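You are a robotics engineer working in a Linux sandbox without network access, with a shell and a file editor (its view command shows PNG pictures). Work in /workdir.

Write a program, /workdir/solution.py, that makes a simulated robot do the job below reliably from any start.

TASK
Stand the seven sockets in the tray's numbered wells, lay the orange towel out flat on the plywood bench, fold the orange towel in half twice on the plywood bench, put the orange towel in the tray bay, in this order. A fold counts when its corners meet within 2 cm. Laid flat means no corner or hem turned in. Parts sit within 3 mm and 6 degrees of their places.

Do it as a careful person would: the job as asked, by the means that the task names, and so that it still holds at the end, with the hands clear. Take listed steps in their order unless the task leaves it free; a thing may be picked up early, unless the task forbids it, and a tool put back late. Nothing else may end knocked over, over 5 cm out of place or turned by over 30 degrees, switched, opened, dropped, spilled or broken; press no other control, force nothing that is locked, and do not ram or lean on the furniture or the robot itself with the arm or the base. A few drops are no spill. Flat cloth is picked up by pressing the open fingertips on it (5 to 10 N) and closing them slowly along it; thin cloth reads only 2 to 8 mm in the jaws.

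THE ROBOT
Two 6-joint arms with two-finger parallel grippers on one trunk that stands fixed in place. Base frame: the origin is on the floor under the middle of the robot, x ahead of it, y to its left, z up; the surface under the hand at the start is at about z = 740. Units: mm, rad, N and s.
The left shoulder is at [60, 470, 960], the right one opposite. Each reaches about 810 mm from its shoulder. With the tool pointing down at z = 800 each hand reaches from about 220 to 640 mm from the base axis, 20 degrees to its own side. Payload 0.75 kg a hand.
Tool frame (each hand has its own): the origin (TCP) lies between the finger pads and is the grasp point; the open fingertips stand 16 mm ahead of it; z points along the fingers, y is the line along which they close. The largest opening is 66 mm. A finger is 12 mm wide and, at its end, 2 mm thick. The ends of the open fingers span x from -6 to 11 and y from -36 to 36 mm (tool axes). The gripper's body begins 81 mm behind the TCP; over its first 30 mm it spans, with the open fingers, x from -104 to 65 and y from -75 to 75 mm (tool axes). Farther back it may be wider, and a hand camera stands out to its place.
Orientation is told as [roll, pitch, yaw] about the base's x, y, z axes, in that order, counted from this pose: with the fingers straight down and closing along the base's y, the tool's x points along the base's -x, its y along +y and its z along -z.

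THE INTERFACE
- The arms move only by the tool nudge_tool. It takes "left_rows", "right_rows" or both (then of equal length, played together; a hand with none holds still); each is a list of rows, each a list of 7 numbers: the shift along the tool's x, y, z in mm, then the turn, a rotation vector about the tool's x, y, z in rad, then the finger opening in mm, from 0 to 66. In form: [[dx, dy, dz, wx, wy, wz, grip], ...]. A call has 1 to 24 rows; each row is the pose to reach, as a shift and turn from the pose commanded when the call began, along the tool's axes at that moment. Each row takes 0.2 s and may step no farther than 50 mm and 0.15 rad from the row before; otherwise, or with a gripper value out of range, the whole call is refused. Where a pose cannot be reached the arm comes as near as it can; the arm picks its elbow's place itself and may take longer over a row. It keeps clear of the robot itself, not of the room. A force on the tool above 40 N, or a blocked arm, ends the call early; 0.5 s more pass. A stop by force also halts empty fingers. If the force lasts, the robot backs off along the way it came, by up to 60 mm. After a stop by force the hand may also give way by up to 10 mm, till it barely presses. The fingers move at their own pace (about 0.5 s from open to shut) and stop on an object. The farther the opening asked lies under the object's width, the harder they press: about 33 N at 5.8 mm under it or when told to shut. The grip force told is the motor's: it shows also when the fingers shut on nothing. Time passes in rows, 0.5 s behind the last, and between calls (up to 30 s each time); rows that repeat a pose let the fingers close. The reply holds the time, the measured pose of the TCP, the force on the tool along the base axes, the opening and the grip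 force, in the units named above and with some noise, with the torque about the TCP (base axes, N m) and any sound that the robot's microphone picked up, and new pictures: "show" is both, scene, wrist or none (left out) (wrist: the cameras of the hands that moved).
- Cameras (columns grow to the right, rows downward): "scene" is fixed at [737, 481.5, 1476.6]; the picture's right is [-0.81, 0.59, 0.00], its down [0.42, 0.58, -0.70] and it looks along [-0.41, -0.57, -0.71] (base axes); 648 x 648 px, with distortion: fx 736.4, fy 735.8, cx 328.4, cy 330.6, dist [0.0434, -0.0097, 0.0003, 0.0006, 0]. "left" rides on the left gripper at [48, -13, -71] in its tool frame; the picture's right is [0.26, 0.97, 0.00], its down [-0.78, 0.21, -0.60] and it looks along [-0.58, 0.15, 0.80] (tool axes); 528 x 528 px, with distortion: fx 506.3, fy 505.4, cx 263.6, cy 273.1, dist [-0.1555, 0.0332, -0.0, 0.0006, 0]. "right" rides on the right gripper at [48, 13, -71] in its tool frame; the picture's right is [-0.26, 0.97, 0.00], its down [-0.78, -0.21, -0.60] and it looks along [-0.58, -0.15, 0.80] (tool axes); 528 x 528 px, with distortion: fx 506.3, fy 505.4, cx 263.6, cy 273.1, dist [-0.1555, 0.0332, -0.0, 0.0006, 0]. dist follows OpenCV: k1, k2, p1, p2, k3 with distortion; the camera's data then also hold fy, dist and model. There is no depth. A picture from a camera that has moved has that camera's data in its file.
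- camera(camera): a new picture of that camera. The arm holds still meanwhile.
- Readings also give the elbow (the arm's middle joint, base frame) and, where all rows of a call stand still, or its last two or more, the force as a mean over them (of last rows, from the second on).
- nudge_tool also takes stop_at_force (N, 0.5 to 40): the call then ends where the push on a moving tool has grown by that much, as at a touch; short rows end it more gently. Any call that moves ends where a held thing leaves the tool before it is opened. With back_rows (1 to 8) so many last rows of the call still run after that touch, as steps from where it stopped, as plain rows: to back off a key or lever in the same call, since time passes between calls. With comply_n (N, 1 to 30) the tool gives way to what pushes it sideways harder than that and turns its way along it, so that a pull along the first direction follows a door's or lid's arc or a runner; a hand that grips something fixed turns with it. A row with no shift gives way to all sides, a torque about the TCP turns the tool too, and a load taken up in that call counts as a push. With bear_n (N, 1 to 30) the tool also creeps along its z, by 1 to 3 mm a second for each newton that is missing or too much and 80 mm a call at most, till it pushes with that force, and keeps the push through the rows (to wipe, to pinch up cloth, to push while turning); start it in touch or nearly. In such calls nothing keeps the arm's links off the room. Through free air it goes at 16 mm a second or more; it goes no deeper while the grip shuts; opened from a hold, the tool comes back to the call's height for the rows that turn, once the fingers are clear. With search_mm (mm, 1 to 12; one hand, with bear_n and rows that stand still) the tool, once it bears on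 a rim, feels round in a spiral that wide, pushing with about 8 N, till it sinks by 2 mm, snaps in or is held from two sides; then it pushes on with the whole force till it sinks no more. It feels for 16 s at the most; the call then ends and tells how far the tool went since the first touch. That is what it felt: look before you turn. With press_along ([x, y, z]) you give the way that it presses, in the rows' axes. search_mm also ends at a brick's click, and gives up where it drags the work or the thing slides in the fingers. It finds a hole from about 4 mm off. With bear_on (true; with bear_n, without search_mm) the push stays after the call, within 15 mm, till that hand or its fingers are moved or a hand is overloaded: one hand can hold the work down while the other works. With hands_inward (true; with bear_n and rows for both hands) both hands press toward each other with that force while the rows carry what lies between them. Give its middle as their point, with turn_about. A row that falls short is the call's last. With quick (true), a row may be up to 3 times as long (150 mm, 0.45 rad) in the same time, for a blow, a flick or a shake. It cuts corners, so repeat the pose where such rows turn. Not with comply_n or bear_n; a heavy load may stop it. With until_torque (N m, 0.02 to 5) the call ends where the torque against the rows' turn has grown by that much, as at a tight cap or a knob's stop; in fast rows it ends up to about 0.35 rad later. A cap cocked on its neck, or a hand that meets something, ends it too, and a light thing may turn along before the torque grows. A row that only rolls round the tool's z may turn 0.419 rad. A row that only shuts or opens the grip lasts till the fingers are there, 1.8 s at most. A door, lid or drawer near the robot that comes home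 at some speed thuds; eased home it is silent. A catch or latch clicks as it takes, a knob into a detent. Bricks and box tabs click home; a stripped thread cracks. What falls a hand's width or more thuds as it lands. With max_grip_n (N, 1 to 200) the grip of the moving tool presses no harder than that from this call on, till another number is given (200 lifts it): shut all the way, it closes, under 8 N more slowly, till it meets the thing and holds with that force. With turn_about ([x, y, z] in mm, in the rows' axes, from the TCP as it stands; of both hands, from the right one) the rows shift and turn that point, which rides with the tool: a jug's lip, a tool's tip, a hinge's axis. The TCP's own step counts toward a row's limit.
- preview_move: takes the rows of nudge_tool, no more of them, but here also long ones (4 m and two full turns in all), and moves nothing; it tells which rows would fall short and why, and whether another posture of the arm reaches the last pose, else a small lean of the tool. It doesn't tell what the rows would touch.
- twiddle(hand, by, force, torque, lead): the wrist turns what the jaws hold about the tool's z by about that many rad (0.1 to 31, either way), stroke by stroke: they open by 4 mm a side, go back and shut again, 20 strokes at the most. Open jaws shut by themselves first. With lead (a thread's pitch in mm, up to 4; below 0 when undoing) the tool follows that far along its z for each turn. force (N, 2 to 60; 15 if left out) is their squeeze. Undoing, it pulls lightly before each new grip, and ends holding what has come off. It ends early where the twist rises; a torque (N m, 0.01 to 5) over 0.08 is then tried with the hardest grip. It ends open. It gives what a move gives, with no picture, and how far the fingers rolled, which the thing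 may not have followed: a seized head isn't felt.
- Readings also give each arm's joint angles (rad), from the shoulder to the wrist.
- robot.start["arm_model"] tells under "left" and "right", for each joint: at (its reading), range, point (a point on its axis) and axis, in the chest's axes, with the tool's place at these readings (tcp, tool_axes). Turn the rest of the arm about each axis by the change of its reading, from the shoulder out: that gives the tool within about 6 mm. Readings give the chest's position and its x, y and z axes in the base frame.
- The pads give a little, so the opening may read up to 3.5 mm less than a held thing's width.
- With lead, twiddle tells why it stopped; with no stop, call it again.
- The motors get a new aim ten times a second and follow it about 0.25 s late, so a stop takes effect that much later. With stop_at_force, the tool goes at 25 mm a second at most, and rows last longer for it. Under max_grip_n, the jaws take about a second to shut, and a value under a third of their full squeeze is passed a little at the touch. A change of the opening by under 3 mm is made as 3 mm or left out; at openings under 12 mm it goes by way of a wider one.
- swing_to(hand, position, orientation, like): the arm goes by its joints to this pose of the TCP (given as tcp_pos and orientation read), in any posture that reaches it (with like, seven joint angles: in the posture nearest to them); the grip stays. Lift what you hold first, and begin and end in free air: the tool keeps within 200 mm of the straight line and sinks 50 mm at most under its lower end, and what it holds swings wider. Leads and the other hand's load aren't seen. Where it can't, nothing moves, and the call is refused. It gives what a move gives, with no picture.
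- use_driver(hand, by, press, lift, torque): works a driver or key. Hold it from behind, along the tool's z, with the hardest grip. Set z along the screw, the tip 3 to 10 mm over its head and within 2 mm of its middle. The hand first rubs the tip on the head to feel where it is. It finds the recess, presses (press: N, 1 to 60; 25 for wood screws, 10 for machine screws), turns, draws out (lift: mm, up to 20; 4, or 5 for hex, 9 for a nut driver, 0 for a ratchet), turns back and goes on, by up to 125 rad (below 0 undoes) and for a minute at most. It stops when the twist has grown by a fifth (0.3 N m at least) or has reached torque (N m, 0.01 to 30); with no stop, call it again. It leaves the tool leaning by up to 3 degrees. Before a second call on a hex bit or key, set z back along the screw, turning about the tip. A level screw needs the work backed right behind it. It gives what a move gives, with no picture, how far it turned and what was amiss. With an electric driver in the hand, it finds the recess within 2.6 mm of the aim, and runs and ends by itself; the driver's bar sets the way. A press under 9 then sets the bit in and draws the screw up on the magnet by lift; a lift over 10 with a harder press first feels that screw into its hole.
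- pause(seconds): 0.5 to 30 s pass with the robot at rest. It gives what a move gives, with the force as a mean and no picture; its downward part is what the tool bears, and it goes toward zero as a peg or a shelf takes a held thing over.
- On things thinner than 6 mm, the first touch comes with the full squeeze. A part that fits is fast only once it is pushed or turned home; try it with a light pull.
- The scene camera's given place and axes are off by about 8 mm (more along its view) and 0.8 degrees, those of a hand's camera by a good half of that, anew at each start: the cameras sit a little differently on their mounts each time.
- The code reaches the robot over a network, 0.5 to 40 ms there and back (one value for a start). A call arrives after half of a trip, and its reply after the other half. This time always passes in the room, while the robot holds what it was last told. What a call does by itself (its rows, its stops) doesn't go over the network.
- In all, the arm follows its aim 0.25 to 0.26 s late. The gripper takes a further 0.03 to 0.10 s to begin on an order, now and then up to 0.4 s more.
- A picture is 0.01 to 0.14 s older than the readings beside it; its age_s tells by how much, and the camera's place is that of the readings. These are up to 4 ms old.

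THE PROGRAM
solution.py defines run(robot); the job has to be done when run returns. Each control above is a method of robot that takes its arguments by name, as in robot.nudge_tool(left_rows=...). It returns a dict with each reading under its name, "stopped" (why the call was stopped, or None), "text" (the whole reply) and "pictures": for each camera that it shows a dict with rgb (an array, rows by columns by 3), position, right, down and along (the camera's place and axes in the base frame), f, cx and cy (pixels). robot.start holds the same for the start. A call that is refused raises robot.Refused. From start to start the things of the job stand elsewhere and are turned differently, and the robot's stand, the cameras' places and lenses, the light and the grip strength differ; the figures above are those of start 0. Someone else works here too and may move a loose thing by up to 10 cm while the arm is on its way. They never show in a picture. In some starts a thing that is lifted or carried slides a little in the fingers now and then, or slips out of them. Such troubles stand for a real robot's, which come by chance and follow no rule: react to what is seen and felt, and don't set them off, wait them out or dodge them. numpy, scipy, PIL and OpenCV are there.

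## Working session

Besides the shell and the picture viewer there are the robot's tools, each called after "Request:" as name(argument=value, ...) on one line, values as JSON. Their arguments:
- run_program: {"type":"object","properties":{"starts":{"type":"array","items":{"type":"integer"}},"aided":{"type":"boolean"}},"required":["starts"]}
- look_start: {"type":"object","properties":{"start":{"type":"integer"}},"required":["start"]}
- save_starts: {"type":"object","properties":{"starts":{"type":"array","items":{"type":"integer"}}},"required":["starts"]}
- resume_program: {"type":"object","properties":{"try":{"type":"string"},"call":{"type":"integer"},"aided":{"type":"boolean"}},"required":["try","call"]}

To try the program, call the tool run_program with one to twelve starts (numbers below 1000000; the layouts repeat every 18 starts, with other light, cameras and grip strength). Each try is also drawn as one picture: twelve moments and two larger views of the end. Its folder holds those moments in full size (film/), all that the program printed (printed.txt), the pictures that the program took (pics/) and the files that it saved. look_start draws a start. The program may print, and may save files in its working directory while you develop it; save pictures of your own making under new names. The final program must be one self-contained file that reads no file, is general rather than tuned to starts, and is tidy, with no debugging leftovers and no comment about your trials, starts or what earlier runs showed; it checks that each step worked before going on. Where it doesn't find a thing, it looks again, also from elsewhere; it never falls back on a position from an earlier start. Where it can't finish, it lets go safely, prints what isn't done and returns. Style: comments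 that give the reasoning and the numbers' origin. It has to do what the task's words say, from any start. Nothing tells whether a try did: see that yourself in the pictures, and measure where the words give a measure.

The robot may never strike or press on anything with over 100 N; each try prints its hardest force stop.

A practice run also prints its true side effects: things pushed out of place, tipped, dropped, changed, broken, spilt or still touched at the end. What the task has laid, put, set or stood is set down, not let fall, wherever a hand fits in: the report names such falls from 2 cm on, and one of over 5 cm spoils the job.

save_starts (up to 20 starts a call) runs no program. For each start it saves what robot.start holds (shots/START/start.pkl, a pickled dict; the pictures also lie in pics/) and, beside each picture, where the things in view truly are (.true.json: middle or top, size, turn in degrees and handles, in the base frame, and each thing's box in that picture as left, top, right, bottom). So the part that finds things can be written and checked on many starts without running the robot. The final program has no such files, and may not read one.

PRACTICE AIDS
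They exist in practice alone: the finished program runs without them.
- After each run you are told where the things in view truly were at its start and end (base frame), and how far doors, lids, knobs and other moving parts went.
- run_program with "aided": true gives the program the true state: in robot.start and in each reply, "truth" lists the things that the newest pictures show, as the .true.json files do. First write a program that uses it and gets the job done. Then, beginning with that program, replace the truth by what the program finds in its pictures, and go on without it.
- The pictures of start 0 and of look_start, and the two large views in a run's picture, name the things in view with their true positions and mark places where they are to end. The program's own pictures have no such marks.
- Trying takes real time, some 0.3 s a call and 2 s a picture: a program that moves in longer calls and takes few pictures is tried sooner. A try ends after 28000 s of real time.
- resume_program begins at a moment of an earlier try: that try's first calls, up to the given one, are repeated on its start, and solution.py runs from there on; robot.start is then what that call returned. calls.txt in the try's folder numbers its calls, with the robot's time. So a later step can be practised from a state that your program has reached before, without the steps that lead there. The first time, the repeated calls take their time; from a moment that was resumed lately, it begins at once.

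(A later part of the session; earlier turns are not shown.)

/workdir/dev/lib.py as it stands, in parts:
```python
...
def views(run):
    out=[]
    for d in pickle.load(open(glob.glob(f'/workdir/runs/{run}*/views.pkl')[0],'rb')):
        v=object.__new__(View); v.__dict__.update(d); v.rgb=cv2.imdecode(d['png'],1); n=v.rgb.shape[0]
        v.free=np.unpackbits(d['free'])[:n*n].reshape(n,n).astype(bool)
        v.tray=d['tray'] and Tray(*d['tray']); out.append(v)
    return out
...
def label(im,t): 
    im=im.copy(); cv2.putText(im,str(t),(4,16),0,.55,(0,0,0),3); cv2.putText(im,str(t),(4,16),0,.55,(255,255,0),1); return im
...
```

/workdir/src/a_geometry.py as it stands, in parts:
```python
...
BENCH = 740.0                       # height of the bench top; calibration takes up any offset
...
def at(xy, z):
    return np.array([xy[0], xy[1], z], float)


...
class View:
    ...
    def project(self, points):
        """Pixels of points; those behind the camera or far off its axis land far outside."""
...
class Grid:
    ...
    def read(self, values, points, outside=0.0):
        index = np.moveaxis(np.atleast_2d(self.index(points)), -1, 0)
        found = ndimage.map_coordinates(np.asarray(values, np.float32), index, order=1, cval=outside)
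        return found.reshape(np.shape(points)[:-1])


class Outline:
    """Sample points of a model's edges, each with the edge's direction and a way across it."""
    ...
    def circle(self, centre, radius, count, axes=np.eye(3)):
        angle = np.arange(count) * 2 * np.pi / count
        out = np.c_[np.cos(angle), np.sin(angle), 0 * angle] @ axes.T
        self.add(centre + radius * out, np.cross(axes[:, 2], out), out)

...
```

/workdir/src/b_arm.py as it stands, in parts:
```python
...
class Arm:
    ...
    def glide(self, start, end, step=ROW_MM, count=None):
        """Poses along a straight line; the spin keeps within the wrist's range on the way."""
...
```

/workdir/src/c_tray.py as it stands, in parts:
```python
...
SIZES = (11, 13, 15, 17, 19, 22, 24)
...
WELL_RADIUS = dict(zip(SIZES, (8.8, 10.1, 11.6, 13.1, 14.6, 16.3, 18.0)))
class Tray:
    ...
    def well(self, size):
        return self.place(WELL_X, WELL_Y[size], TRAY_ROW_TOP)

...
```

```bash
cd /workdir; cat src/c_tray.py src/d_job.py
```

```text
# ======================================================================================
# The tray, and calibration on it
# ======================================================================================

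# The tray, measured in pictures. Its frame lies on the bench under its middle, with x from
# the row of wells to the bay and y towards the smallest well.
SIZES = (11, 13, 15, 17, 19, 22, 24)
TRAY_HALF = np.array([135.0, 145.0])
TRAY_WALL_TOP, TRAY_ROW_TOP, TRAY_FLOOR, TRAY_WALL = 40.0, 22.2, 8.0, 8.0
TRAY_ROW_END, WELL_X, LABEL_X = -77.0, -99.0, -126.0
WELL_Y = dict(zip(SIZES, (120.7, 89.55, 55.5, 18.5, -21.5, -64.65, -111.25)))
WELL_RADIUS = dict(zip(SIZES, (8.8, 10.1, 11.6, 13.1, 14.6, 16.3, 18.0)))


class Tray:
    """Where the tray stands."""

    def __init__(self, x, y, yaw):
        self.pos, self.yaw, self.axes = np.array([x, y, BENCH]), yaw, turn(yaw * UP)

    def place(self, *local):
        return self.pos + self.axes @ np.array(local, float)

    def local(self, points):
        return (np.asarray(points) - self.pos) @ self.axes

    def well(self, size):
        return self.place(WELL_X, WELL_Y[size], TRAY_ROW_TOP)

    def distance(self, points):
        """How far points lie outside the tray, seen from above (below 0: inside)."""
        over = np.abs((np.asarray(points)[..., :2] - self.pos[:2]) @ self.axes[:2, :2]) - TRAY_HALF
        return np.linalg.norm(np.maximum(over, 0), axis=-1) + np.minimum(over.max(-1), 0)

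    def rims(self, sizes, count=24):
        outline = Outline()
        for size in sizes:
            outline.circle(self.well(size), WELL_RADIUS[size], count)
        return outline

    def silhouette(self, eye):
        """The tray's edges against the bench: a side's foot if the side shows, else its top."""
        (x, y), eye, outline = TRAY_HALF, self.local(eye), Outline()
        sides = [((-x, -y), (-x, y), (1, 0), TRAY_ROW_TOP, 30), ((x, -y), (x, y), (-1, 0), TRAY_WALL_TOP, 30)]
        for s in (-1, 1):
            sides += [((-x, s * y), (TRAY_ROW_END - 10, s * y), (0, -s), TRAY_ROW_TOP, 6),
                      ((TRAY_ROW_END, s * y), (x, s * y), (0, -s), TRAY_WALL_TOP, 22)]
        for a, b, inward, top, count in sides:
            z = 0.0 if (eye[:2] - a) @ inward < 0 else top
            outline.line(self.place(*a, z), self.place(*b, z), self.axes @ at(inward, 0), count, 0.04)
        return outline


def match_row(view, near, reach, yaws, scales=(1.0,), filled=()):
    """Search a rectified picture for the dark wells and the white numbers beside them.

    Returns the match's score, the tray and the scale at which it appears.
    """
    grid = Grid(near[:2] - reach - 162, near[:2] + reach + 162, 1.5)
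    grey, seen = view.resample(grid.points(BENCH + TRAY_ROW_TOP), np.log(view.grey() + 0.15))
    seen = seen.astype(np.float32)
    grey = seen * (grey - cv2.GaussianBlur(grey * seen, (0, 0), 9) / (cv2.GaussianBlur(seen, (0, 0), 9) + 1e-3))
    grey = np.clip(grey, -0.6, 0.6)
    half = int(160 / grid.step)
    best = (-np.inf,)
    for yaw in yaws:
        for scale in scales:
            pattern = np.zeros((2 * half + 1, 2 * half + 1), np.float32)
            for size in SIZES:
                radius = WELL_RADIUS[size]
                spots = [] if size in filled else [(WELL_X, radius + 5, 0.7), (WELL_X, radius, -1.0)]
                for x, spot, value in spots + [(LABEL_X, 10, -0.5), (LABEL_X, 6, 1.5)]:
                    i, j, _ = 16 * (half + turn(yaw * UP) @ [x - WELL_X, WELL_Y[size], 0] * scale / grid.step)
                    cv2.circle(pattern, (int(j), int(i)), int(16 * spot * scale / grid.step), value, -1, cv2.LINE_8, 4)
            scores = cv2.matchTemplate(grey, pattern, cv2.TM_CCORR) / np.abs(pattern).sum()
            index = np.unravel_index(scores.argmax(), scores.shape)
            if scores[index] > best[0]:
                middle = grid.place(np.add(index, half)) - WELL_X * heading(yaw)[:2]
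                best = (float(scores[index]), Tray(*middle, yaw), scale)
    return best


def fit_to_tray(view, tray, reaches, spread, wells=SIZES):
    """Move the camera until the tray's edges fall on those in its picture.

    spread is how far the camera may be off, as a turn about the row's middle and a shift.
    Returns the view, the information on these six and the number of edge points that agree.
    """
    grey, redness, pivot = view.grey(), view.redness(), tray.well(17)
    rims, step = tray.rims(wells), np.zeros(6)
    for reach in reaches:
        current = view.moved(step, pivot)
        sides = tray.silhouette(current.pos)
        found = [rims.seek(current, grey, reach), sides.seek(current, redness, reach)]
        good = np.r_[found[0][2] > 0.08, found[1][2] > 0.04]
        points = np.vstack([rims.points, sides.points])[good]
        pixels, normals = (np.vstack([f[k] for f in found])[good] for k in (0, 1))
        # Edges of hue are softer than the wells' rims and lean towards their darker side.
        trust = np.r_[np.ones(len(rims.points)), np.full(len(sides.points), 0.6)][good]

        def misses(s):
            return ((view.moved(s, pivot).project(points) - pixels) * normals).sum(1) * trust
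        step, left, information = robust_fit(misses, step, np.asarray(spread, float), max(reach / 2.5, 1.0))
    return view.moved(step, pivot), information, int((np.abs(left) < 1.0).sum())


def snap_to_tray(view, tray):
    """Find the true place of a camera that is known only within some degrees, or None."""
    yaws = tray.yaw + np.radians(np.arange(-10, 10.1, 1.25))
    score, seen, scale = match_row(view, tray.well(17) - tray.axes[:, 1] * WELL_Y[17], 55, yaws, (0.96, 1.0, 1.04))
    if score < 0.06:
        return None
    back = turn((tray.yaw - seen.yaw) * UP)
    there, here = (t.place(WELL_X, 0, TRAY_ROW_TOP) for t in (seen, tray))
    view = view.placed(here + back @ (view.pos - there) / scale, view.axes @ back.T)
    return fit_to_tray(view, tray, (14, 10, 7, 5, 3, 2), [0.06] * 3 + [8.0] * 3)


def fit_fingertips(arm, views):
    """Find the camera's place on the hand, and the fingers' mask, from the open fingers.

    The black fingers are what stays dark in every picture. Each ends in an edge 10.4 mm wide,
    from which its far flank flares by 5.5 mm in 30 mm (measured in pictures).
    """
    brightest = cv2.GaussianBlur(np.max([v.rgb for v in views], 0).mean(2).astype(np.float32), (0, 0), 1.0)
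    dark, light = np.percentile(brightest, [12, 50])
    image = np.clip((brightest - dark) / (0.7 * (light - dark)), 0, 1)
    outline = Outline()
    for s in (-1, 1):
        near, far = np.array([5.2, s * OPEN / 2, TIP]), np.array([-5.2, s * OPEN / 2, TIP])
        outline.line(near, far, UP, 12, 0.15)
        outline.line(far, far + [-5.5, 0, -30], -X_AXIS, 12, 0.15)
        outline.line(near, near + [0, s * 10.8, -10], UP, 10, 0.15)
    view, shift = views[0].placed(arm.mount_pos, arm.mount_axes), np.zeros(3)
    for reach in (50, 35, 20, 12, 8, 5, 3):
        pixels, normals, strength = outline.seek(view.placed(arm.mount_pos + shift, view.axes), image, reach)
        good = strength > 0.15

        def misses(s):
            return ((view.project(outline.points - s) - pixels) * normals).sum(1)[good]
        shift, left, _ = robust_fit(misses, shift, np.full(3, 5.0), max(reach / 1.5, 3.0))
    if (np.abs(left) < 3).sum() >= 25:
        arm.camera_pos = arm.mount_pos + shift
    labels = ndimage.label(image < 0.6)[0]
    roots = np.setdiff1d(labels[-1], [0])       # the fingers enter at the picture's lower edge
    arm.finger_mask = ndimage.binary_dilation(ndimage.binary_fill_holes(np.isin(labels, roots)), iterations=5)
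    dbg("fingers", arm.name, shift, (np.abs(left) < 3).sum(), np.median(np.abs(left)), arm.finger_mask.mean())  #DBG


def solve_calibration(arms, tray, sightings):
    """Fit both arms' errors and the tray's place to the cameras' places as the tray tells them.

    A sighting is (arm, view as read, view fitted to the tray, information of that fit).
    """
    count, pivot = len(ERROR_SPREAD), tray.well(17)
    # No constant errors explain a picture better than this: 0.05 degrees and 0.25 mm.
    floor = np.diag(np.repeat([1e-3, 0.25], 3) ** 2)
    weights = [np.linalg.cholesky(np.linalg.inv(np.linalg.inv(s[3] / 4 + 1e-6 * np.eye(6)) + floor)).T
               for s in sightings]

    def misses(x):
        out = [x[:-3]]
        for (arm, read, fitted, _), weight in zip(sightings, weights):
            first = count * arms.index(arm)
            model = arm.calibrated(read, x[first:first + count] * ERROR_SPREAD)
            model = model.moved(np.r_[0, 0, -x[-1] / 100, 0, 0, 0], tray.pos + at(x[-3:-1], 0))
            spin = fitted.axes.T @ model.axes
            shift = fitted.pos - pivot - spin @ (model.pos - at(x[-3:-1], 0) - pivot)
            miss = weight @ np.r_[turn_vector(spin), shift]
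            out.append(miss / (1 + miss @ miss / 30) ** 0.25)   # a bad fit must not sway the rest
        return np.concatenate(out)
    start = np.r_[np.concatenate([arm.errors / ERROR_SPREAD for arm in arms]), 0, 0, 0]
    result = least_squares(misses, start, max_nfev=25, xtol=1e-3)
    for k, arm in enumerate(arms):
        arm.errors = result.x[count * k:count * (k + 1)] * ERROR_SPREAD
    each = np.linalg.norm(result.fun[2 * count:].reshape(-1, 6), axis=1)
    return Tray(*(tray.pos[:2] + result.x[-3:-1]), tray.yaw + result.x[-1] / 100), each


class Cell(Hands):
    """The calibrated robot at its bench."""

    def __init__(self, robot):
        super().__init__(robot)
        self.tray = None

    def park(self, *arms):
        """Swing hands up and out to their own side, clear of the work and the cameras."""
        paths = {}
        for arm in arms:
            pos, axes = arm.goal
            rest = (at(arm.shoulder + [270, -70 * arm.side, 0], BENCH + 290), tool_axes(-0.3 * arm.side, 0.25))
            if norm(pos - rest[0]) > 30:
                high = (at(pos, max(pos[2], BENCH + 150)), axes)
                paths[arm] = arm.glide(arm.goal, high)[pos[2] >= high[0][2]:] + arm.glide(high, rest)
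        if paths:
            self.play(paths, {arm: OPEN for arm in paths})

    def viewpoint(self, arm, target, distance, axes):
        """The pose with these axes from which the camera sees the target clear of the fingers."""
        sight = unit(axes @ arm.mount_axes.T @ [0, -0.12, 1])
        pos = target - distance * sight - axes @ arm.camera_pos
        # 110 mm over the bench clears all that stands on it, a heap of cloth included.
        clear = pos[2] > BENCH + 110 + TIP and pos[0] > 210
        return (pos, axes) if clear and arm.reaches(pos, axes) else None

    def overhead(self, arm, target, distance, yaws=None):
        """The reachable pose that looks most steeply down on the target, or None."""
        out, best = arm.outward(target), (np.inf, None)
        now = wrap(lean_and_yaw(arm.goal[1])[1] - out)
        spins = np.arange(-2.7, 2.71, 0.3) if yaws is None else wrap(np.asarray(yaws) - out)
        for spin in spins:
            leans = [(0, 0)] + [(a, b) for a in (0.2, 0.4, 0.55, 0.7) for b in np.arange(12) * np.pi / 6]
            for lean, towards in leans:
                axes = tool_axes(out + spin, lean, out + towards)
                steep = -unit(axes @ arm.mount_axes.T @ [0, -0.12, 1])[2]
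                cost = np.arccos(min(steep, 1.0)) + 0.06 * abs(spin - now)
                if cost < best[0]:
                    pose = self.viewpoint(arm, target, distance, axes)
                    best = (cost, pose) if pose else best
        return best[1]

    def find_tray(self):
        """Find the tray in the scene picture, and correct that camera's place by it."""
        view = self.picture("scene")
        score, tray, _ = match_row(view, np.array([420.0, 100, 0]), 350, np.radians(np.arange(-30, 31, 2.0)))
        dbg("tray", score, tray.pos, tray.yaw)  #DBG
        if score < 0.15:
            raise Stuck("the tray is not to be seen")
        return tray, view

    def calibrate(self):
        """Look at the tray from several postures of each arm and solve for the arms' errors."""
        self.park(*self.arms)
        tray, scene = self.find_tray()
        # Spin, lean and the lean's bearing: each wrist joint has to move to show its offset.
        postures = [(0, 0, 0), (0.7, 0.45, -2.0), (1.4, 0.3, 0), (2.4, 0.55, 0), (0.3, 0.3, 0.5),
                    (-0.7, 0.45, 2.0), (-1.4, 0.35, -0.5), (-2.3, 0.55, 0.2), (0, 0.3, np.pi)]
        sightings = []
        for arm in self.arms:
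            views = []
            for spin, lean, towards in postures:
                poses = (self.viewpoint(arm, target, distance, tool_axes(out + spin * arm.side, lean, out + towards * arm.side))
                         for along in (0, 50, 100) for distance in (270, 330, 400)
                         for target in [tray.place(-70, along * arm.side, 20)] for out in [arm.outward(target)])
                pose = next((pose for pose in poses if pose), None)
                if pose:
                    self.move(arm, pose, grip=OPEN)
                    views.append(self.picture(arm.name))
            self.park(arm)
            fit_fingertips(arm, views)
            for view in views:
                view.free = ~arm.finger_mask
                fit = snap_to_tray(arm.calibrated(view), tray)
                if fit and fit[2] > 80:
                    sightings.append((arm, view, *fit[:2]))
        for _ in range(2):
            tray, misses = solve_calibration(self.arms, tray, sightings)
            sightings = [(arm, view, *fit_to_tray(arm.calibrated(view), tray, (4, 3, 2), [0.01] * 3 + [3.0] * 3)[:2])
                         for arm, view, _, _ in sightings]
        self.tray, misses = solve_calibration(self.arms, tray, sightings)
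        dbg("calibrated", self.tray.pos, self.tray.yaw, misses, [s[0].name[0] for s in sightings])  #DBG
        for arm in self.arms: dbg(arm.name, np.degrees(arm.errors[:6]), arm.errors[6:12], np.degrees(arm.errors[12:]))  #DBG
        _, seen, _ = match_row(scene, self.tray.well(17), 60, self.tray.yaw + np.radians(np.arange(-3, 3.1, 0.5)))
        scene = scene.moved(np.r_[0, 0, self.tray.yaw - seen.yaw, self.tray.well(17) - seen.well(17)], seen.well(17))
        scene, _, agree = fit_to_tray(scene, self.tray, (5, 3, 2), [0.01] * 3 + [8.0] * 3)
        self.scene_place = (scene.pos, scene.axes)
```

```bash
cd /workdir; cat dev/mk.sh dev/harness.py dev/lib.py dev/e4.py
```

```text
#!/bin/bash
cd /workdir; cat src/[a-y]_*.py dev/harness.py dev/$1.py > solution.py; python3 -m py_compile solution.py; date
# ---- development only ----
import pickle, time, os, traceback
np.set_printoptions(precision=1, suppress=True, linewidth=220)
LOG = open('log.txt', 'w'); PICS = []; DEV = {'calls': 0, 'tag': '', 'truth': {}, 't': 0, 'n': {}}
def dbg(*a):
    print(f"[{DEV['calls']} {DEV['t']:.0f}s]", *[f'{x:.2f}' if isinstance(x, float) else x for x in a], file=LOG, flush=True)
def dbg_move(hands, plans, reply, options):
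    for arm in plans:
        p, R = arm.pose; g, G = arm.goal
        dbg('   mv', arm.name[0], 'tip', arm.tip, 'goal-p', g - p, 'rot', np.degrees(turn_vector(G @ R.T)), 'F', arm.force, 'gap', arm.gap,
            reply['stopped'] or '', [l for l in reply['text'].split('\n') if not l.startswith(('left_', 'right_', 'chest', 't:')) and 'joints allow' not in l] or '')
def dbg_img(name, img):
    DEV['k'] = DEV.get('k', 0) + 1
    cv2.imwrite(f"dbg_{DEV['calls']:03d}_{name}.jpg", img[..., ::-1] if img.ndim == 3 else img)
class Spy:
    def __init__(s, robot): s.r = robot; s.start = robot.start; s.Refused = robot.Refused; s.note(robot.start)
    def note(s, res):
        DEV['t'] = res.get('t', DEV['t'])
        for t in res.get('truth', None) or []: DEV['truth'][t['name']] = t
    def __getattr__(s, name):
        def call(**kw):
            res = getattr(s.r, name)(**kw); DEV['calls'] += 1; s.note(res); return res
        return call
def spy_pictures():
    def wrap_(fn, kind):
        def inner(self, *a):
            v = fn(self, *a)
            cam = a[0].name if a else 'scene'
            PICS.append(dict(call=DEV['calls'], cam=cam, tag=DEV['tag'], png=cv2.imencode('.png', v.rgb, [cv2.IMWRITE_PNG_COMPRESSION, 1])[1], pos=v.pos, axes=v.axes, focal=v.focal, centre=v.centre, dist=v.dist,
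                             free=np.packbits(v.free), truth=dict(DEV['truth']), poses={m.name: (*m.pose, m.gap) for m in self.arms}, tray=self.tray and (*self.tray.pos[:2], self.tray.yaw)))
            return v
        return inner
    Hands.look = wrap_(Hands.look, 'hand'); Hands.look_scene = wrap_(Hands.look_scene, 'scene')
spy_pictures()
def freeze(o):
    if isinstance(o, (Arm, Tray)): return {'__cls__': type(o).__name__, **o.__dict__}
    return o
def thaw(o):
    if isinstance(o, dict) and '__cls__' in o:
        x = object.__new__(globals()[o['__cls__']]); x.__dict__.update({k: v for k, v in o.items() if k != '__cls__'}); return x
    return o
def checkpoint(cell, name):
    st = {k: freeze(v) for k, v in cell.__dict__.items() if k not in ('robot', 'arms') and isinstance(freeze(v), (dict, tuple, list, float, int, np.ndarray, type(None)))}
    try: pickle.dump((DEV['calls'], st, DEV['truth']), open(f'ck_{name}.pkl', 'wb'))
    except Exception as e: dbg('checkpoint failed', e)
    dbg('CHECKPOINT', name, DEV['calls'])
def restore(robot, cls):
    import glob
    best = None
    for f in sorted(glob.glob('/workdir/runs/*/ck_*.pkl'), key=os.path.getmtime):
        n, st, tr = pickle.load(open(f, 'rb'))
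        if 'left_tcp_pos' in robot.start and all(np.abs(st[h]['read'][0] - robot.start[h + '_tcp_pos']).max() < 0.25 for h in ('left', 'right')): best = (f, n, st, tr)
    f, n, st, tr = best
    cell = object.__new__(cls); cell.__dict__.update({k: thaw(v) for k, v in st.items()}); cell.robot = robot; cell.arms = (cell.left, cell.right)
    DEV['calls'] = n; DEV['truth'] = {**tr, **DEV['truth']}; dbg('restored', f)
    return cell
def true_of(cell, name):
    t = DEV['truth'][name]; return t
def shift_of(cell): return at(cell.tray.pos - DEV['truth']['call-out tray']['centre'], 0)
WORDS = dict(zip(SIZES, 'eleven thirteen fifteen seventeen nineteen twenty-two twenty-four'.split()))
def run(robot):
    t0 = time.time()
    try: experiment(Spy(robot))
    except Exception: print(traceback.format_exc()[-1200:]); dbg(traceback.format_exc())
    finally:
        pickle.dump(PICS, open('views.pkl', 'wb')); dbg('real time', time.time() - t0)
import glob, sys, pickle, json, time
import numpy as np
np.set_printoptions(precision=2, suppress=True, linewidth=200)
def dbg(*a): 
    if VERB[0]: print(*a)
VERB=[True]
def dbg_move(*a): pass
def dbg_pic(*a,**k): pass
def dbg_img(*a,**k): pass
for f in sorted(glob.glob('/workdir/src/[a-y]_*.py')): exec(compile(open(f).read(), f, 'exec'))
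from vis import tile, start, truth, loadpic
def views(run):
    out=[]
    for d in pickle.load(open(glob.glob(f'/workdir/runs/{run}*/views.pkl')[0],'rb')):
        v=object.__new__(View); v.__dict__.update(d); v.rgb=cv2.imdecode(d['png'],1); n=v.rgb.shape[0]
        v.free=np.unpackbits(d['free'])[:n*n].reshape(n,n).astype(bool)
        v.tray=d['tray'] and Tray(*d['tray']); out.append(v)
    return out
def show(m): return np.ascontiguousarray(m[::-1,::-1])
def label(im,t): 
    im=im.copy(); cv2.putText(im,str(t),(4,16),0,.55,(0,0,0),3); cv2.putText(im,str(t),(4,16),0,.55,(255,255,0),1); return im
WORDS = dict(zip(SIZES, 'eleven thirteen fifteen seventeen nineteen twenty-two twenty-four'.split()))
H = dict(zip(SIZES, (37, 38, 39, 40, 42, 43, 45))); DIA = dict(zip(SIZES, (16.4, 19, 22, 25, 28, 31.4, 34.8)))
def settle(c, arm, pose, n=6, tol=0.3):
    for k in range(n):
        p, R = arm.pose; e = pose[0] - p; w = turn_vector(pose[1] @ R.T)
        dbg('settle', k, e, np.degrees(w))
        if norm(e) < tol: break
        g, G = arm.goal
        c.play({arm: [(g + e, turn(w) @ G)]})
def experiment(robot):
    c = Cell(robot); c.calibrate(); checkpoint(c, 'cal')
    sh = shift_of(c)
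    for y in (-250, -100, 50, 200):
        arm = c.left if y > 0 else c.right
        pose = c.overhead(arm, c.tray.place(-180, y, 30), 300)
        if pose: c.park(c.other(arm)); c.move(arm, pose); DEV['tag'] = 'survey'; c.look(arm)
    for size in (24, 11, 17):
        t = DEV['truth'][WORDS[size] + ' millimetre socket']; xy = np.array(t['centre']) + sh
        well = c.tray.well(size)
        arm = min(c.arms, key=lambda a: max(norm(a.shoulder - xy), norm(a.shoulder - well)))
        c.park(c.other(arm))
        lean = 0.3
        R = tool_axes(arm.outward(xy), lean); tip = at(xy, BENCH + 21) + heading(arm.outward(xy)) * 9 * np.tan(lean)
        g = (tip - TIP * R[:, 2], R)
        back = (g[0] - R[:, 2] * 50, R)
        c.move(arm, (back[0] + 50 * UP, R), back, grip=OPEN); DEV['tag'] = f'pre{size}'; c.look(arm)
        settle(c, arm, back, 2)
        c.shift(arm, R[:, 2] * 50, grip=DIA[size] + 14, step=12)
        settle(c, arm, g, 8)
        DEV['tag'] = f'around{size}'; c.look(arm)
        c.set_grip(arm, 0, 2); DEV['tag'] = f'grip{size}'; c.look(arm)
        p, R = arm.pose; hold = R.T @ (at(xy, BENCH) - p); dbg('hold', hold)
        c.shift(arm, 70 * UP); DEV['tag'] = f'lift{size}'; c.look(arm)
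        R = tool_axes(arm.outward(well), lean); over = (well + 4 * UP - R @ hold, R)
        c.move(arm, (over[0] + 45 * UP, R), (over[0] + 10 * UP, R))
        settle(c, arm, over, 10); DEV['tag'] = f'over{size}'; c.look(arm)
        for k in range(5):
            c.shift(arm, -5 * UP); dbg('bottom', arm.pose[0] + arm.pose[1] @ hold - well)
        DEV['tag'] = f'in{size}'; c.look(arm)
        c.set_grip(arm, DIA[size] + 8, 2); c.shift(arm, 70 * UP); DEV['tag'] = f'done{size}'; c.look(arm)
        dbg(DEV['truth'][WORDS[size] + ' millimetre socket'], well - sh)
```

```bash
cd /workdir; python3 - <<'E'
s=open('src/d_job.py').read()
s=s.replace("""                high = (at(pos, max(pos[2], BENCH + 150)), axes)
                paths[arm] = arm.glide(arm.goal, high)[pos[2] >= high[0][2]:] + arm.glide(high, rest)
""","""                high = (at(pos, max(pos[2], BENCH + 150)), axes)
                paths[arm] = (arm.glide(arm.goal, high) if pos[2] < BENCH + 145 else []) + arm.glide(high, rest)
""")
open('src/d_job.py','w').write(s)
E
dev/mk.sh e4
```

```text
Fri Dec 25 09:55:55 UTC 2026
```

Request:
run_program(starts=[5], aided=true)

```text
start 5: the program ran to its end; ended at 159 s after 161 calls; force stops 0; side effects: none; picture: runs/006_start5/film.png
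truly, at the start (base frame, mm): eleven millimetre socket middle [397.0, -36.0, 758.0], turned -58.0 degrees; thirteen millimetre socket middle [324.0, 151.0, 759.0], turned 146.0 degrees; fifteen millimetre socket middle [278.0, 187.0, 760.0], turned 63.0 degrees; seventeen millimetre socket middle [319.0, 313.0, 760.0], turned 11.0 degrees; nineteen millimetre socket middle [333.0, 208.0, 761.0], turned -94.0 degrees; twenty-two millimetre socket middle [314.0, 96.0, 762.0], turned -91.0 degrees; twenty-four millimetre socket middle [306.0, -30.0, 762.0], turned -78.0 degrees; orange towel middle [526.0, -178.0, 762.0], its own corners [[566.0, -189.0, 743.0], [585.0, -76.0, 743.0], [380.0, -226.0, 744.0], [587.0, -298.0, 743.0]], 26% lying open; plywood bench top [600.0, 10.0, 740.0], turned 90.0 degrees; tray bay top [527.0, 173.0, 748.0], turned -90.0 degrees; call-out tray middle [502.0, 173.0, 760.0], turned -90.0 degrees; red tape gun middle [459.0, 419.0, 769.0], turned 2.0 degrees
truly, at the end (base frame, mm): eleven millimetre socket middle [389.0, -14.0, 758.0], turned 140.0 degrees; thirteen millimetre socket middle [324.0, 151.0, 759.0], turned 146.0 degrees; fifteen millimetre socket middle [278.0, 187.0, 760.0], turned 63.0 degrees; seventeen millimetre socket middle [398.0, 192.0, 772.0], turned -20.0 degrees; nineteen millimetre socket middle [333.0, 208.0, 761.0], turned -94.0 degrees; twenty-two millimetre socket middle [314.0, 96.0, 762.0], turned -91.0 degrees; twenty-four millimetre socket middle [397.0, 66.0, 775.0], turned -76.0 degrees; orange towel middle [526.0, -178.0, 762.0], its own corners [[566.0, -189.0, 743.0], [585.0, -76.0, 743.0], [380.0, -226.0, 744.0], [587.0, -298.0, 743.0]], 26% lying open; plywood bench top [600.0, 10.0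, 740.0], turned 90.0 degrees; tray bay top [527.0, 173.0, 748.0], turned -90.0 degrees; call-out tray middle [502.0, 173.0, 760.0], turned -90.0 degrees; red tape gun middle [459.0, 419.0, 769.0], turned 2.0 degrees; blue t-shirt middle [476.0, -593.0, 768.0], its own corners (two of the hem, then the upper outer ends) [[391.0, -594.0, 741.0], [502.0, -556.0, 741.0], [375.0, -733.0, 748.0], [429.0, -472.0, 741.0]], the middle of its top edge [619.0, -657.0, 742.0], 21% lying open
truly, parts that move: brown carton back top flap turns from 90 (shut) to 0 (open) degrees: 0 at the start, 0 to 0 on the way, 0 at the end; brown carton back wall turns from 90 (shut) to 0 (open) degrees: 178 at the start, 178 to 178 on the way, 178 at the end; brown carton right wall turns from 90 (shut) to 0 (open) degrees: 2 at the start, 2 to 2 on the way, 2 at the end; brown carton right bottom flap turns from 90 (shut) to 0 (open) degrees: -0 at the start, -0 to -0 on the way, -0 at the end; brown carton back bottom flap turns from 90 (shut) to 0 (open) degrees: 0 at the start, 0 to 0 on the way, 0 at the end
```

```bash
cd /workdir/runs/006_start5; grep -v "   mv" log.txt | cut -c1-260 | head -120
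```

```text
[2 2s] tray 0.38 [487.  180.5 740. ] 0.00
[21 31s] fingers left [ 0.9 -0.  -8.6] 65 0.41 0.12
[35 58s] fingers right [-8.  -3.7  5.5] 66 1.02 0.11
[35 58s] calibrated [511.8 166.  740. ] -0.01 [9.  5.6 3.6 1.3 2.4 6.3 4.5 1.7 4.  1.4 1.5 0.9 1.6 0.8 1.4] ['l', 'l', 'l', 'l', 'l', 'l', 'l', 'l', 'l', 'r', 'r', 'r', 'r', 'r', 'r']
[35 58s] left [ 0.6  0.4 -0.  -2.2 -3.   0.4] [  8.9  -1.1 -10.2   2.   -1.7  -8.7] [-0.7 -1.2 -0. ]
[35 58s] right [ 0.5  0.1  0.1 -4.  -0.6  4.3] [ 3.1 -0.5  1.3 -2.   1.7 -3.1] [ 0.1  0.4 -0.1]
[35 58s] CHECKPOINT cal 35
[46 78s] settle 0 [-2.   2.9 -6.4] [ 0.2  0.2 -0. ]
[47 78s] settle 1 [ 0.2 -1.6  2.6] [ 0.1  0.2 -0.1]
[49 80s] settle 0 [ 1.6 -3.1  2.5] [-0.9 -0.5  0. ]
[50 81s] settle 1 [ 0.  -0.1  0.9] [-0.1 -0.  -0. ]
[51 82s] settle 2 [-0.8  1.6  0.4] [ 0.3  0.2 -0. ]
[52 83s] settle 3 [-0.8  1.7  0.5] [ 0.3  0.2 -0. ]
[53 83s] settle 4 [-0.2  1.   1. ] [ 0.2 -0.1  0. ]
[54 84s] settle 5 [-0.2 -0.9  1.9] [-0.2  0.2  0.1]
[55 85s] settle 6 [ 0.8 -1.7  2.7] [-0.4 -0.3  0.1]
[56 86s] settle 7 [ 2.  -2.7  3.1] [-0.7 -0.5  0.1]
[60 88s] hold [ 7.5  0.5 33.7]
[63 90s] settle 0 [ -1.9   0.4 -13. ] [-0.1  0.3 -0.1]
[64 91s] settle 1 [ 0.1 -0.9 -0.2] [-0.2 -0.1 -0.1]
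[65 91s] settle 2 [ 0.5 -1.4  1.6] [-0.3 -0.2 -0.1]
[66 92s] settle 3 [ 1.  -0.5  1.4] [-0.2 -0.2  0.2]
[67 93s] settle 4 [0.6 1.5 1.3] [ 0.5 -0.1  0.2]
[68 94s] settle 5 [-0.1  0.9  1.4] [ 0.2  0.  -0.1]
[69 94s] settle 6 [ 0.8 -1.5  1.9] [-0.5 -0.3 -0. ]
[70 95s] settle 7 [-0.2 -1.4  1.9] [-0.4  0.   0. ]
[71 96s] settle 8 [ 0.8 -0.5  1.8] [-0.3 -0.   0. ]
[72 96s] settle 9 [2.  0.6 1.6] [-0.  -0.4  0.1]
[75 98s] bottom [ 0.6 -1.8  3.3]
[76 99s] bottom [ 2.3 -3.2  3.9]
[77 100s] bottom [ 3.4 -4.   1.7]
[78 100s] bottom [ 4.5 -5.4  1.8]
[79 101s] bottom [ 6.1 -6.8  1.4]
[83 103s] {'name': 'twenty-four millimetre socket', 'centre': [397.0, 66.0, 775.0], 'size': [35.0, 35.0, 45.0], 'yaw': -76.0, 'tilt': 43, 'foot_top_z': [742.0, 808.0]} [401.6  63.  762.2]
[85 104s] settle 0 [-1.6  2.9 -6.8] [0.2 0.3 0.1]
[86 105s] settle 1 [-0.1 -0.   1.1] [0.2 0.2 0.1]
[88 108s] settle 0 [ 2.1 -5.3  5.1] [-1.1 -0.7 -0.3]
[89 108s] settle 1 [-0.8  0.   0.1] [-0.1  0.  -0.1]
[90 109s] settle 2 [-0.9  0.7  0. ] [0.1 0.1 0. ]
[91 110s] settle 3 [-1.3  1.8 -0.2] [0.4 0.2 0. ]
[92 111s] settle 4 [ 1.4 -1.1  5.6] [-0.2 -0.1  0. ]
[93 111s] settle 5 [ 2.7 -2.6  5.7] [-0.6 -0.5  0.1]
[94 112s] settle 6 [ 0.1  1.7 -1.9] [-0.2 -0.1  0.1]
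[95 113s] settle 7 [-0.6  1.1  1.1] [ 0.3  0.3 -0. ]
[99 115s] hold [ 9.  -0.6 33.9]
[102 118s] settle 0 [ -5.4   2.8 -14.1] [0.5 0.4 0.1]
[103 119s] settle 1 [-0.1 -0.2 -1.2] [ 0.3  0.2 -0.1]
[104 119s] settle 2 [ 0.3 -0.8  0.5] [-0.1  0.  -0.1]
[105 120s] settle 3 [ 0.8 -0.5  1.3] [-0.1 -0.  -0.1]
[106 121s] settle 4 [ 1.2 -0.   1.4] [-0.2  0.   0.1]
[107 122s] settle 5 [2.9 1.  1.6] [ 0.1 -0.6  0.3]
[108 122s] settle 6 [ 2.7 -0.3  1.6] [-0.2 -0.5 -0.1]
[109 123s] settle 7 [ 1.1 -0.4  1. ] [-0.3 -0.3  0.1]
[110 124s] settle 8 [0.2 0.3 0.4] [ 0.  -0.1 -0.2]
[111 124s] settle 9 [-0.7 -0.5  0.2] [-0.1 -0.   0.1]
[114 126s] bottom [ 3.1 -0.2  4.3]
[115 127s] bottom [ 3.9 -1.1 -0.3]
[116 128s] bottom [ 4.6 -1.4 -4.3]
[117 128s] bottom [ 5.5 -1.9 -9.9]
[118 129s] bottom [  6.1  -2.1 -14.2]
[122 131s] {'name': 'eleven millimetre socket', 'centre': [389.0, -14.0, 758.0], 'size': [16.0, 17.0, 37.0], 'yaw': 140.0, 'tilt': 0, 'foot_top_z': [740.0, 777.0]} [404.6 295.  762.2]
[124 133s] settle 0 [-3.2  3.9 -3.8] [0.8 0.5 0.3]
[125 133s] settle 1 [ 0.4 -0.   0.7] [ 0.   0.1 -0.4]
[127 136s] settle 0 [ 4.7 -4.2  1.1] [-0.8 -0.9 -0.1]
[128 137s] settle 1 [-0.4  1.1 -0.3] [0.3 0.1 0.2]
[129 137s] settle 2 [-1.4  1.3 -0.4] [0.4 0.3 0.2]
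[130 138s] settle 3 [-2.1  0.3 -0.5] [ 0.1  0.4 -0.3]
[131 139s] settle 4 [-0.7 -0.3  0. ] [-0.2  0.   0.3]
[132 140s] settle 5 [-0.2  0.6  0.1] [ 0.1 -0.2 -0.2]
[133 140s] settle 6 [-0.5 -0.3  0.4] [-0.1 -0.  -0.1]
[134 141s] settle 7 [-0.3 -0.2  0.5] [-0.1 -0.  -0.2]
[138 143s] hold [ 8.5  1.  34.9]
[141 146s] settle 0 [  1.2  -4.  -13.6] [ 0.  -0.4 -0.4]
[142 146s] settle 1 [ 1.2 -0.1  2.6] [ 0.1 -0.1  0.3]
[143 147s] settle 2 [-0.9  1.5  0.8] [-0.2  0.4  0.3]
[144 148s] settle 3 [0.2 1.6 1.3] [-0.1 -0.1 -0.1]
[145 148s] settle 4 [-0.3  1.1  1.2] [ 0.  -0.3  0.1]
[146 149s] settle 5 [-0.5  0.8  1.1] [ 0.1 -0.3  0.1]
[147 150s] settle 6 [-1.1 -1.1  1.8] [-0.1  0.1 -0.6]
[148 151s] settle 7 [0.6 0.  1. ] [-0.   0.1  0.4]
[149 151s] settle 8 [ 2.4 -1.5  1.1] [-0.4 -0.5  0. ]
[150 152s] settle 9 [ 1.3 -1.3  1. ] [-0.4 -0.2  0.1]
[153 154s] bottom [ 1.8 -1.5  4.5]
[154 154s] bottom [ 3.9 -3.6  5.3]
[155 155s] bottom [ 4.7 -3.8  1. ]
[156 156s] bottom [ 6.  -5.1  0.5]
[157 156s] bottom [ 8.9 -7.2  0.3]
[161 159s] {'name': 'seventeen millimetre socket', 'centre': [398.0, 192.0, 772.0], 'size': [25.0, 25.0, 40.0], 'yaw': -20.0, 'tilt': 56, 'foot_top_z': [749.0, 796.0]} [403.2 192.8 762.2]
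[161 159s] real time 159.95
```

View /workdir/runs/006_start5/film.png

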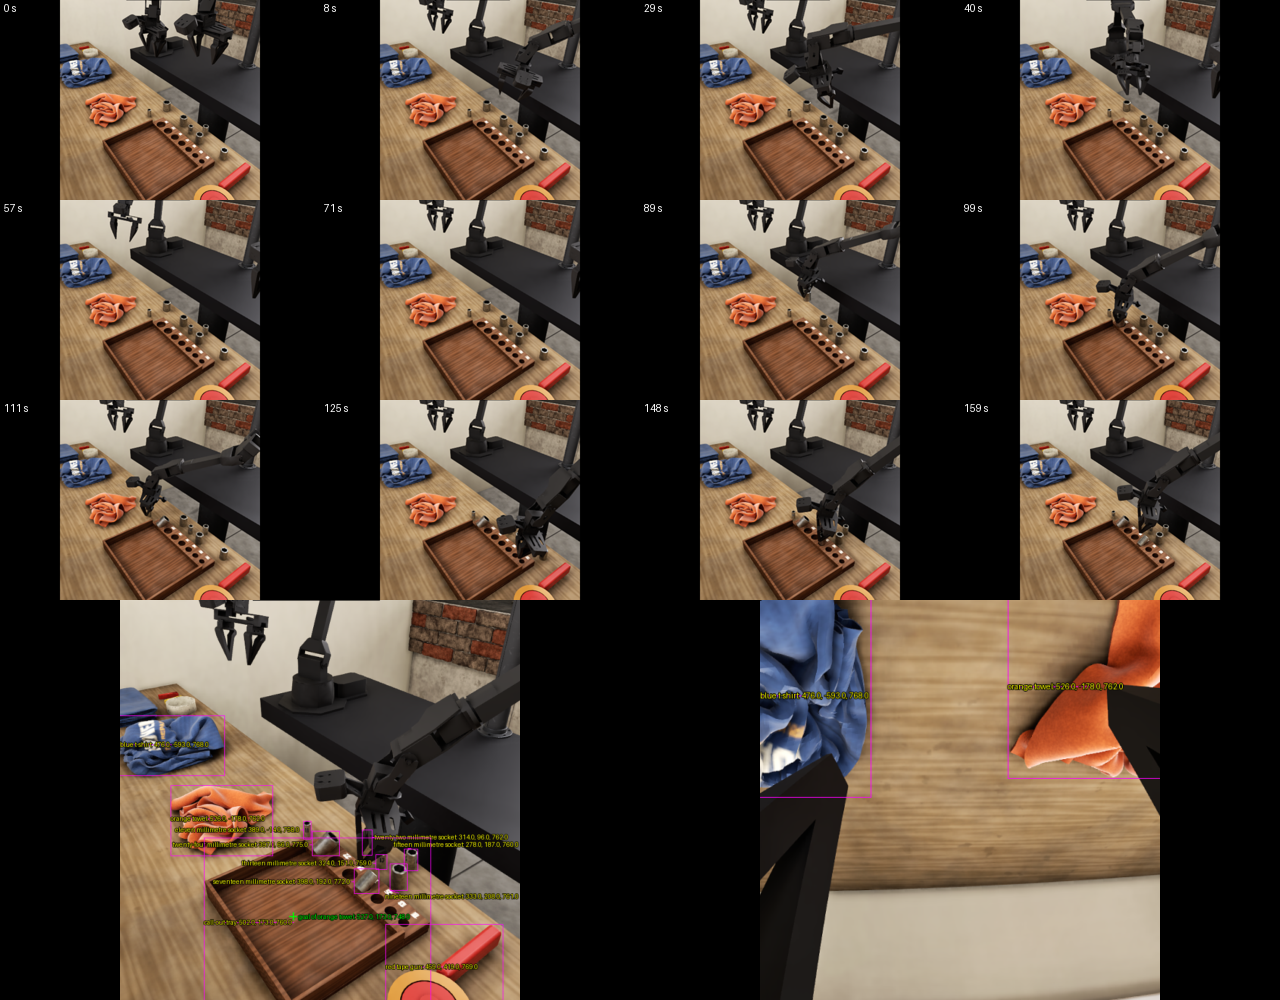

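```bash
cd /workdir/dev; cat > v1.py <<'E'
from lib import *
vs=views(sys.argv[1])
sel=[v for v in vs if any(v.tag.startswith(t) for t in sys.argv[2].split(','))]
ims=[]
for v in sel:
    im=v.rgb.copy()
    if v.tray:
        for s in SIZES:
            o=Outline(); o.circle(v.tray.well(s),WELL_RADIUS[s],40)
            for p in v.project(o.points):
                if abs(p).max()<2000: cv2.circle(im,(int(p[0]*16),int(p[1]*16)),14,(0,255,0),-1,cv2.LINE_AA,4)
    ims.append(label(cv2.resize(im,(396,396),interpolation=cv2.INTER_AREA),f'{v.call} {v.cam} {v.tag}'))
n=int(sys.argv[3]) if len(sys.argv)>3 else 4
while len(ims)%n: ims.append(ims[0]*0)
cv2.imwrite('/tmp/o.png',np.vstack([np.hstack(ims[i:i+n]) for i in range(0,len(ims),n)])[...,::-1])
E
python3 v1.py 006 pre,around,grip,over 4; cat vis.py; grep -n "mv" ../runs/006_start5/log.txt | sed -n 30,62p | cut -c1-200
```

```text
import numpy as np, cv2, pickle, json
from PIL import Image
def camR(p): return np.array([p['right'],p['down'],p['along']],float)
def K(p): return np.array([[p['f'],0,p['cx']],[0,p['fy'],p['cy']],[0,0,1.]])
def proj(p,X):
    X=np.asarray(X,float); c=(X-p['position'])@camR(p).T
    x=c[...,0]/c[...,2]; y=c[...,1]/c[...,2]; k1,k2,p1,p2,k3=p['dist']; r=x*x+y*y
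    d=1+k1*r+k2*r*r+k3*r**3
    u=x*d+2*p1*x*y+p2*(r+2*x*x); v=y*d+p1*(r+2*y*y)+2*p2*x*y
    bad=(c[...,2]<=0)|(r>1.0)
    return np.stack([np.where(bad,-1e4,p['f']*u+p['cx']),np.where(bad,-1e4,p['fy']*v+p['cy'])],-1)
def ortho(p,x0,x1,y0,y1,z=740,s=1.):
    # picture up = +x, left = +y
    xs=x1-np.arange(int((x1-x0)/s))*s; ys=y1-np.arange(int((y1-y0)/s))*s
    X=np.stack([*np.meshgrid(xs,ys,indexing='ij'),np.full((len(xs),len(ys)),z)],-1)
    uv=proj(p,X).astype(np.float32)
    return cv2.remap(p['rgb'],uv[...,0],uv[...,1],cv2.INTER_LINEAR)
def grid(im,x0,x1,y0,y1,s=1.,d=100):
    im=im.copy()
    for x in range(int(np.ceil(x0/d))*d,x1,d):
        r=int((x1-x)/s); cv2.line(im,(0,r),(im.shape[1],r),(0,255,255),1); cv2.putText(im,str(x),(2,r-2),0,.4,(255,255,255))
    for y in range(int(np.ceil(y0/d))*d,y1,d):
        c=int((y1-y)/s); cv2.line(im,(c,0),(c,im.shape[0]),(0,255,255),1); cv2.putText(im,str(y),(c+2,12),0,.4,(255,255,255))
    return im
def tile(ims,n,fn,sc=1.):
    ims=[cv2.resize(i,None,fx=sc,fy=sc,interpolation=cv2.INTER_AREA if sc<1 else cv2.INTER_CUBIC) if sc!=1 else i for i in ims]
    ims=[np.dstack([i]*3) if i.ndim==2 else i for i in ims]
    h=max(i.shape[0] for i in ims); w=max(i.shape[1] for i in ims); m=(len(ims)+n-1)//n
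    W=np.zeros((h*m,w*n,3),np.uint8)
    for k,i in enumerate(ims): W[k//n*h:k//n*h+i.shape[0],k%n*w:k%n*w+i.shape[1]]=i
    Image.fromarray(W).save(fn)
def start(s): return pickle.load(open(f'/workdir/shots/{s}/start.pkl','rb'))
def truth(s):
    T={}
    for c in ['scene','left','right']:
        for t in json.load(open(f'/workdir/shots/{s}/pics/000_{c}.true.json'))['things']: T[t['name']]=t
    return T
def loadpic(fn):
    p=json.load(open(fn.replace('.png','.json'))); p={k:(np.array(v) if isinstance(v,list) else v) for k,v in p.items()}
    p['rgb']=np.array(Image.open(fn).convert('RGB')); return p
40:[50 81s]    mv l tip [317.  -39.3 760.1] goal-p [-0.2 -1.8 -0.3] rot [-0.7 -0.1 -0.1] F [-2.2  3.1  0.9] gap 49.00  
42:[51 82s]    mv l tip [317.9 -41.1 760.6] goal-p [-1.  -0.2  0.1] rot [-0.5  0.1 -0.2] F [ 0.7 -1.1  0.5] gap 49.00  
44:[52 83s]    mv l tip [317.9 -41.2 760.6] goal-p [-1.8  1.5  0.5] rot [-0.1  0.3 -0.2] F [ 0.5 -0.4  0.1] gap 49.00  
46:[53 83s]    mv l tip [317.2 -40.5 760. ] goal-p [-2.   2.6  1.6] rot [ 0.1  0.2 -0.2] F [ 1.  -0.8  0.2] gap 49.00  
48:[54 84s]    mv l tip [317.3 -38.5 759.1] goal-p [-2.3  1.7  3.5] rot [-0.2  0.4 -0. ] F [ 1.6 -2.2 -0.9] gap 49.00  
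50:[55 85s]    mv l tip [316.1 -37.6 758.2] goal-p [-1.4 -0.1  6.2] rot [-0.6  0.1  0.1] F [ 0.7 -3.  -1.4] gap 49.00  
52:[56 86s]    mv l tip [314.9 -36.6 757.8] goal-p [ 0.6 -2.8  9.4] rot [-1.3 -0.4  0.2] F [-0.4  0.8 -1.2] gap 49.00  
54:[57 86s]    mv l tip [316.7 -39.  758.7] goal-p [ 0.9 -3.2 11.6] rot [-1.3 -0.5  0.1] F [ 1.6 -1.3 -1.3] gap 49.00  
55:[59 88s]    mv l tip [316.3 -38.9 759.1] goal-p [ 1.3 -3.2 11.2] rot [-1.4 -0.5  0.1] F [-0.9  2.3 -0.3] gap 33.30  
57:[61 88s]    mv l tip [315.4 -37.9 818.5] goal-p [ 2.1 -4.  21.7] rot [-2.2 -0.8  0.2] F [-0.5 -0.1 -4.8] gap 33.30  
58:[63 90s]    mv l tip [414.3  54.  798.3] goal-p [-1.9  0.4 -3. ] rot [-0.1  0.3 -0.1] F [ 0.2 -0.7 -2.2] gap 33.30  
60:[64 91s]    mv l tip [412.1  55.3 785.6] goal-p [-1.8 -0.5 -3.2] rot [-0.3  0.3 -0.2] F [ 0.4  0.1 -1.3] gap 33.30  
62:[65 91s]    mv l tip [411.7  55.8 783.7] goal-p [-1.3 -1.9 -1.6] rot [-0.5  0.  -0.3] F [-1.2  0.6 -1.9] gap 33.30  
64:[66 92s]    mv l tip [411.1  54.9 783.9] goal-p [-0.2 -2.4 -0.1] rot [-0.7 -0.2 -0. ] F [-2.4  1.6 -2.1] gap 33.30  
66:[67 93s]    mv l tip [411.6  52.7 784.1] goal-p [ 0.4 -1.   1.2] rot [-0.2 -0.3  0.1] F [ 0.1  0.  -1.9] gap 33.30  
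68:[68 94s]    mv l tip [412.4  53.4 783.9] goal-p [ 0.3 -0.1  2.6] rot [ 0.  -0.3  0.1] F [ 0.1 -0.3 -1.8] gap 33.30  
70:[69 94s]    mv l tip [411.3  56.  783.3] goal-p [ 1.1 -1.6  4.6] rot [-0.5 -0.6  0. ] F [-0.7  1.  -2.5] gap 33.30  
72:[70 95s]    mv l tip [412.5  55.8 783.4] goal-p [ 0.8 -3.   6.4] rot [-0.8 -0.6  0.1] F [ 0.4  0.  -2.4] gap 33.30  
74:[71 96s]    mv l tip [411.5  54.9 783.5] goal-p [ 1.6 -3.4  8.2] rot [-1.1 -0.6  0.1] F [ 0.2  0.6 -3.7] gap 33.30  
76:[72 96s]    mv l tip [410.1  53.7 783.7] goal-p [ 3.6 -2.9  9.8] rot [-1.1 -1.   0.2] F [ 0.4 -1.7 -2.4] gap 33.30  
78:[73 97s]    mv l tip [411.4  53.3 784.1] goal-p [ 4.4 -1.9 11.1] rot [-0.9 -1.   0. ] F [ 1.8 -2.1 -2.6] gap 33.30  
79:[75 98s]    mv l tip [412.8  52.6 784.6] goal-p [ 3.1 -1.3  5.6] rot [-0.7 -0.9  0. ] F [-0.1  0.4 -2.5] gap 33.30  
81:[76 99s]    mv l tip [414.4  51.5 785.3] goal-p [ 1.5 -0.2 -0. ] rot [-0.2 -0.5  0. ] F [-0.4  0.8 -1.9] gap 33.30  
83:[77 100s]    mv l tip [415.4  50.7 783.1] goal-p [ 0.6  0.5 -2.8] rot [-0.1 -0.3 -0. ] F [-1.6  2.4  0.5] gap 33.30  
85:[78 100s]    mv l tip [416.4  49.4 783.2] goal-p [-0.3  1.7 -7.9] rot [0.2 0.  0.1] F [-3.1  3.5  7.3] gap 33.30  
87:[79 101s]    mv l tip [417.8  48.1 782.8] goal-p [ -1.6   2.9 -12.5] rot [ 0.7  0.4 -0.1] F [-4.5  5.6 11.7] gap 33.30  
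89:[81 102s]    mv l tip [417.7  49.1 776.3] goal-p [-1.5  1.9 -6. ] rot [0.4 0.3 0. ] F [-1.2 -0.4  1.6] gap 43.20  
90:[82 103s]    mv l tip [412.3  54.9 827.2] goal-p [ 3.5 -3.5 13. ] rot [-1.2 -1.1  0.2] F [-0.5  0.4 -1.9] gap 43.20  
92:[84 104s]    mv l tip [401.8 -35.9 815.6] goal-p [-1.6  2.9 -6.8] rot [0.2 0.3 0.1] F [ 0.7 -1.3  0.9] gap 66.10  
94:[86 105s]    mv l tip [400.2 -33.1 807.7] goal-p [-1.8  2.9 -5.6] rot [0.3 0.4 0.2] F [ 1.3 -0.5  0.8] gap 66.10  
96:[87 106s]    mv l tip [399.3 -31.4 805.3] goal-p [-1.1  1.2 -2.2] rot [0.2 0.3 0.3] F [ 0.4 -1.6  1.6] gap 66.10  
97:[88 108s]    mv l tip [406.1 -39.7 755.8] goal-p [ 0.3 -2.4 -0.6] rot [-0.7 -0.3 -0.1] F [-2.7  3.9  0.9] gap 29.90  
99:[89 108s]    mv l tip [409.2 -45.3 760.9] goal-p [-0.5 -2.4 -0.4] rot [-0.8 -0.3 -0.1] F [-3.3  4.   1. ] gap 29.90  
```

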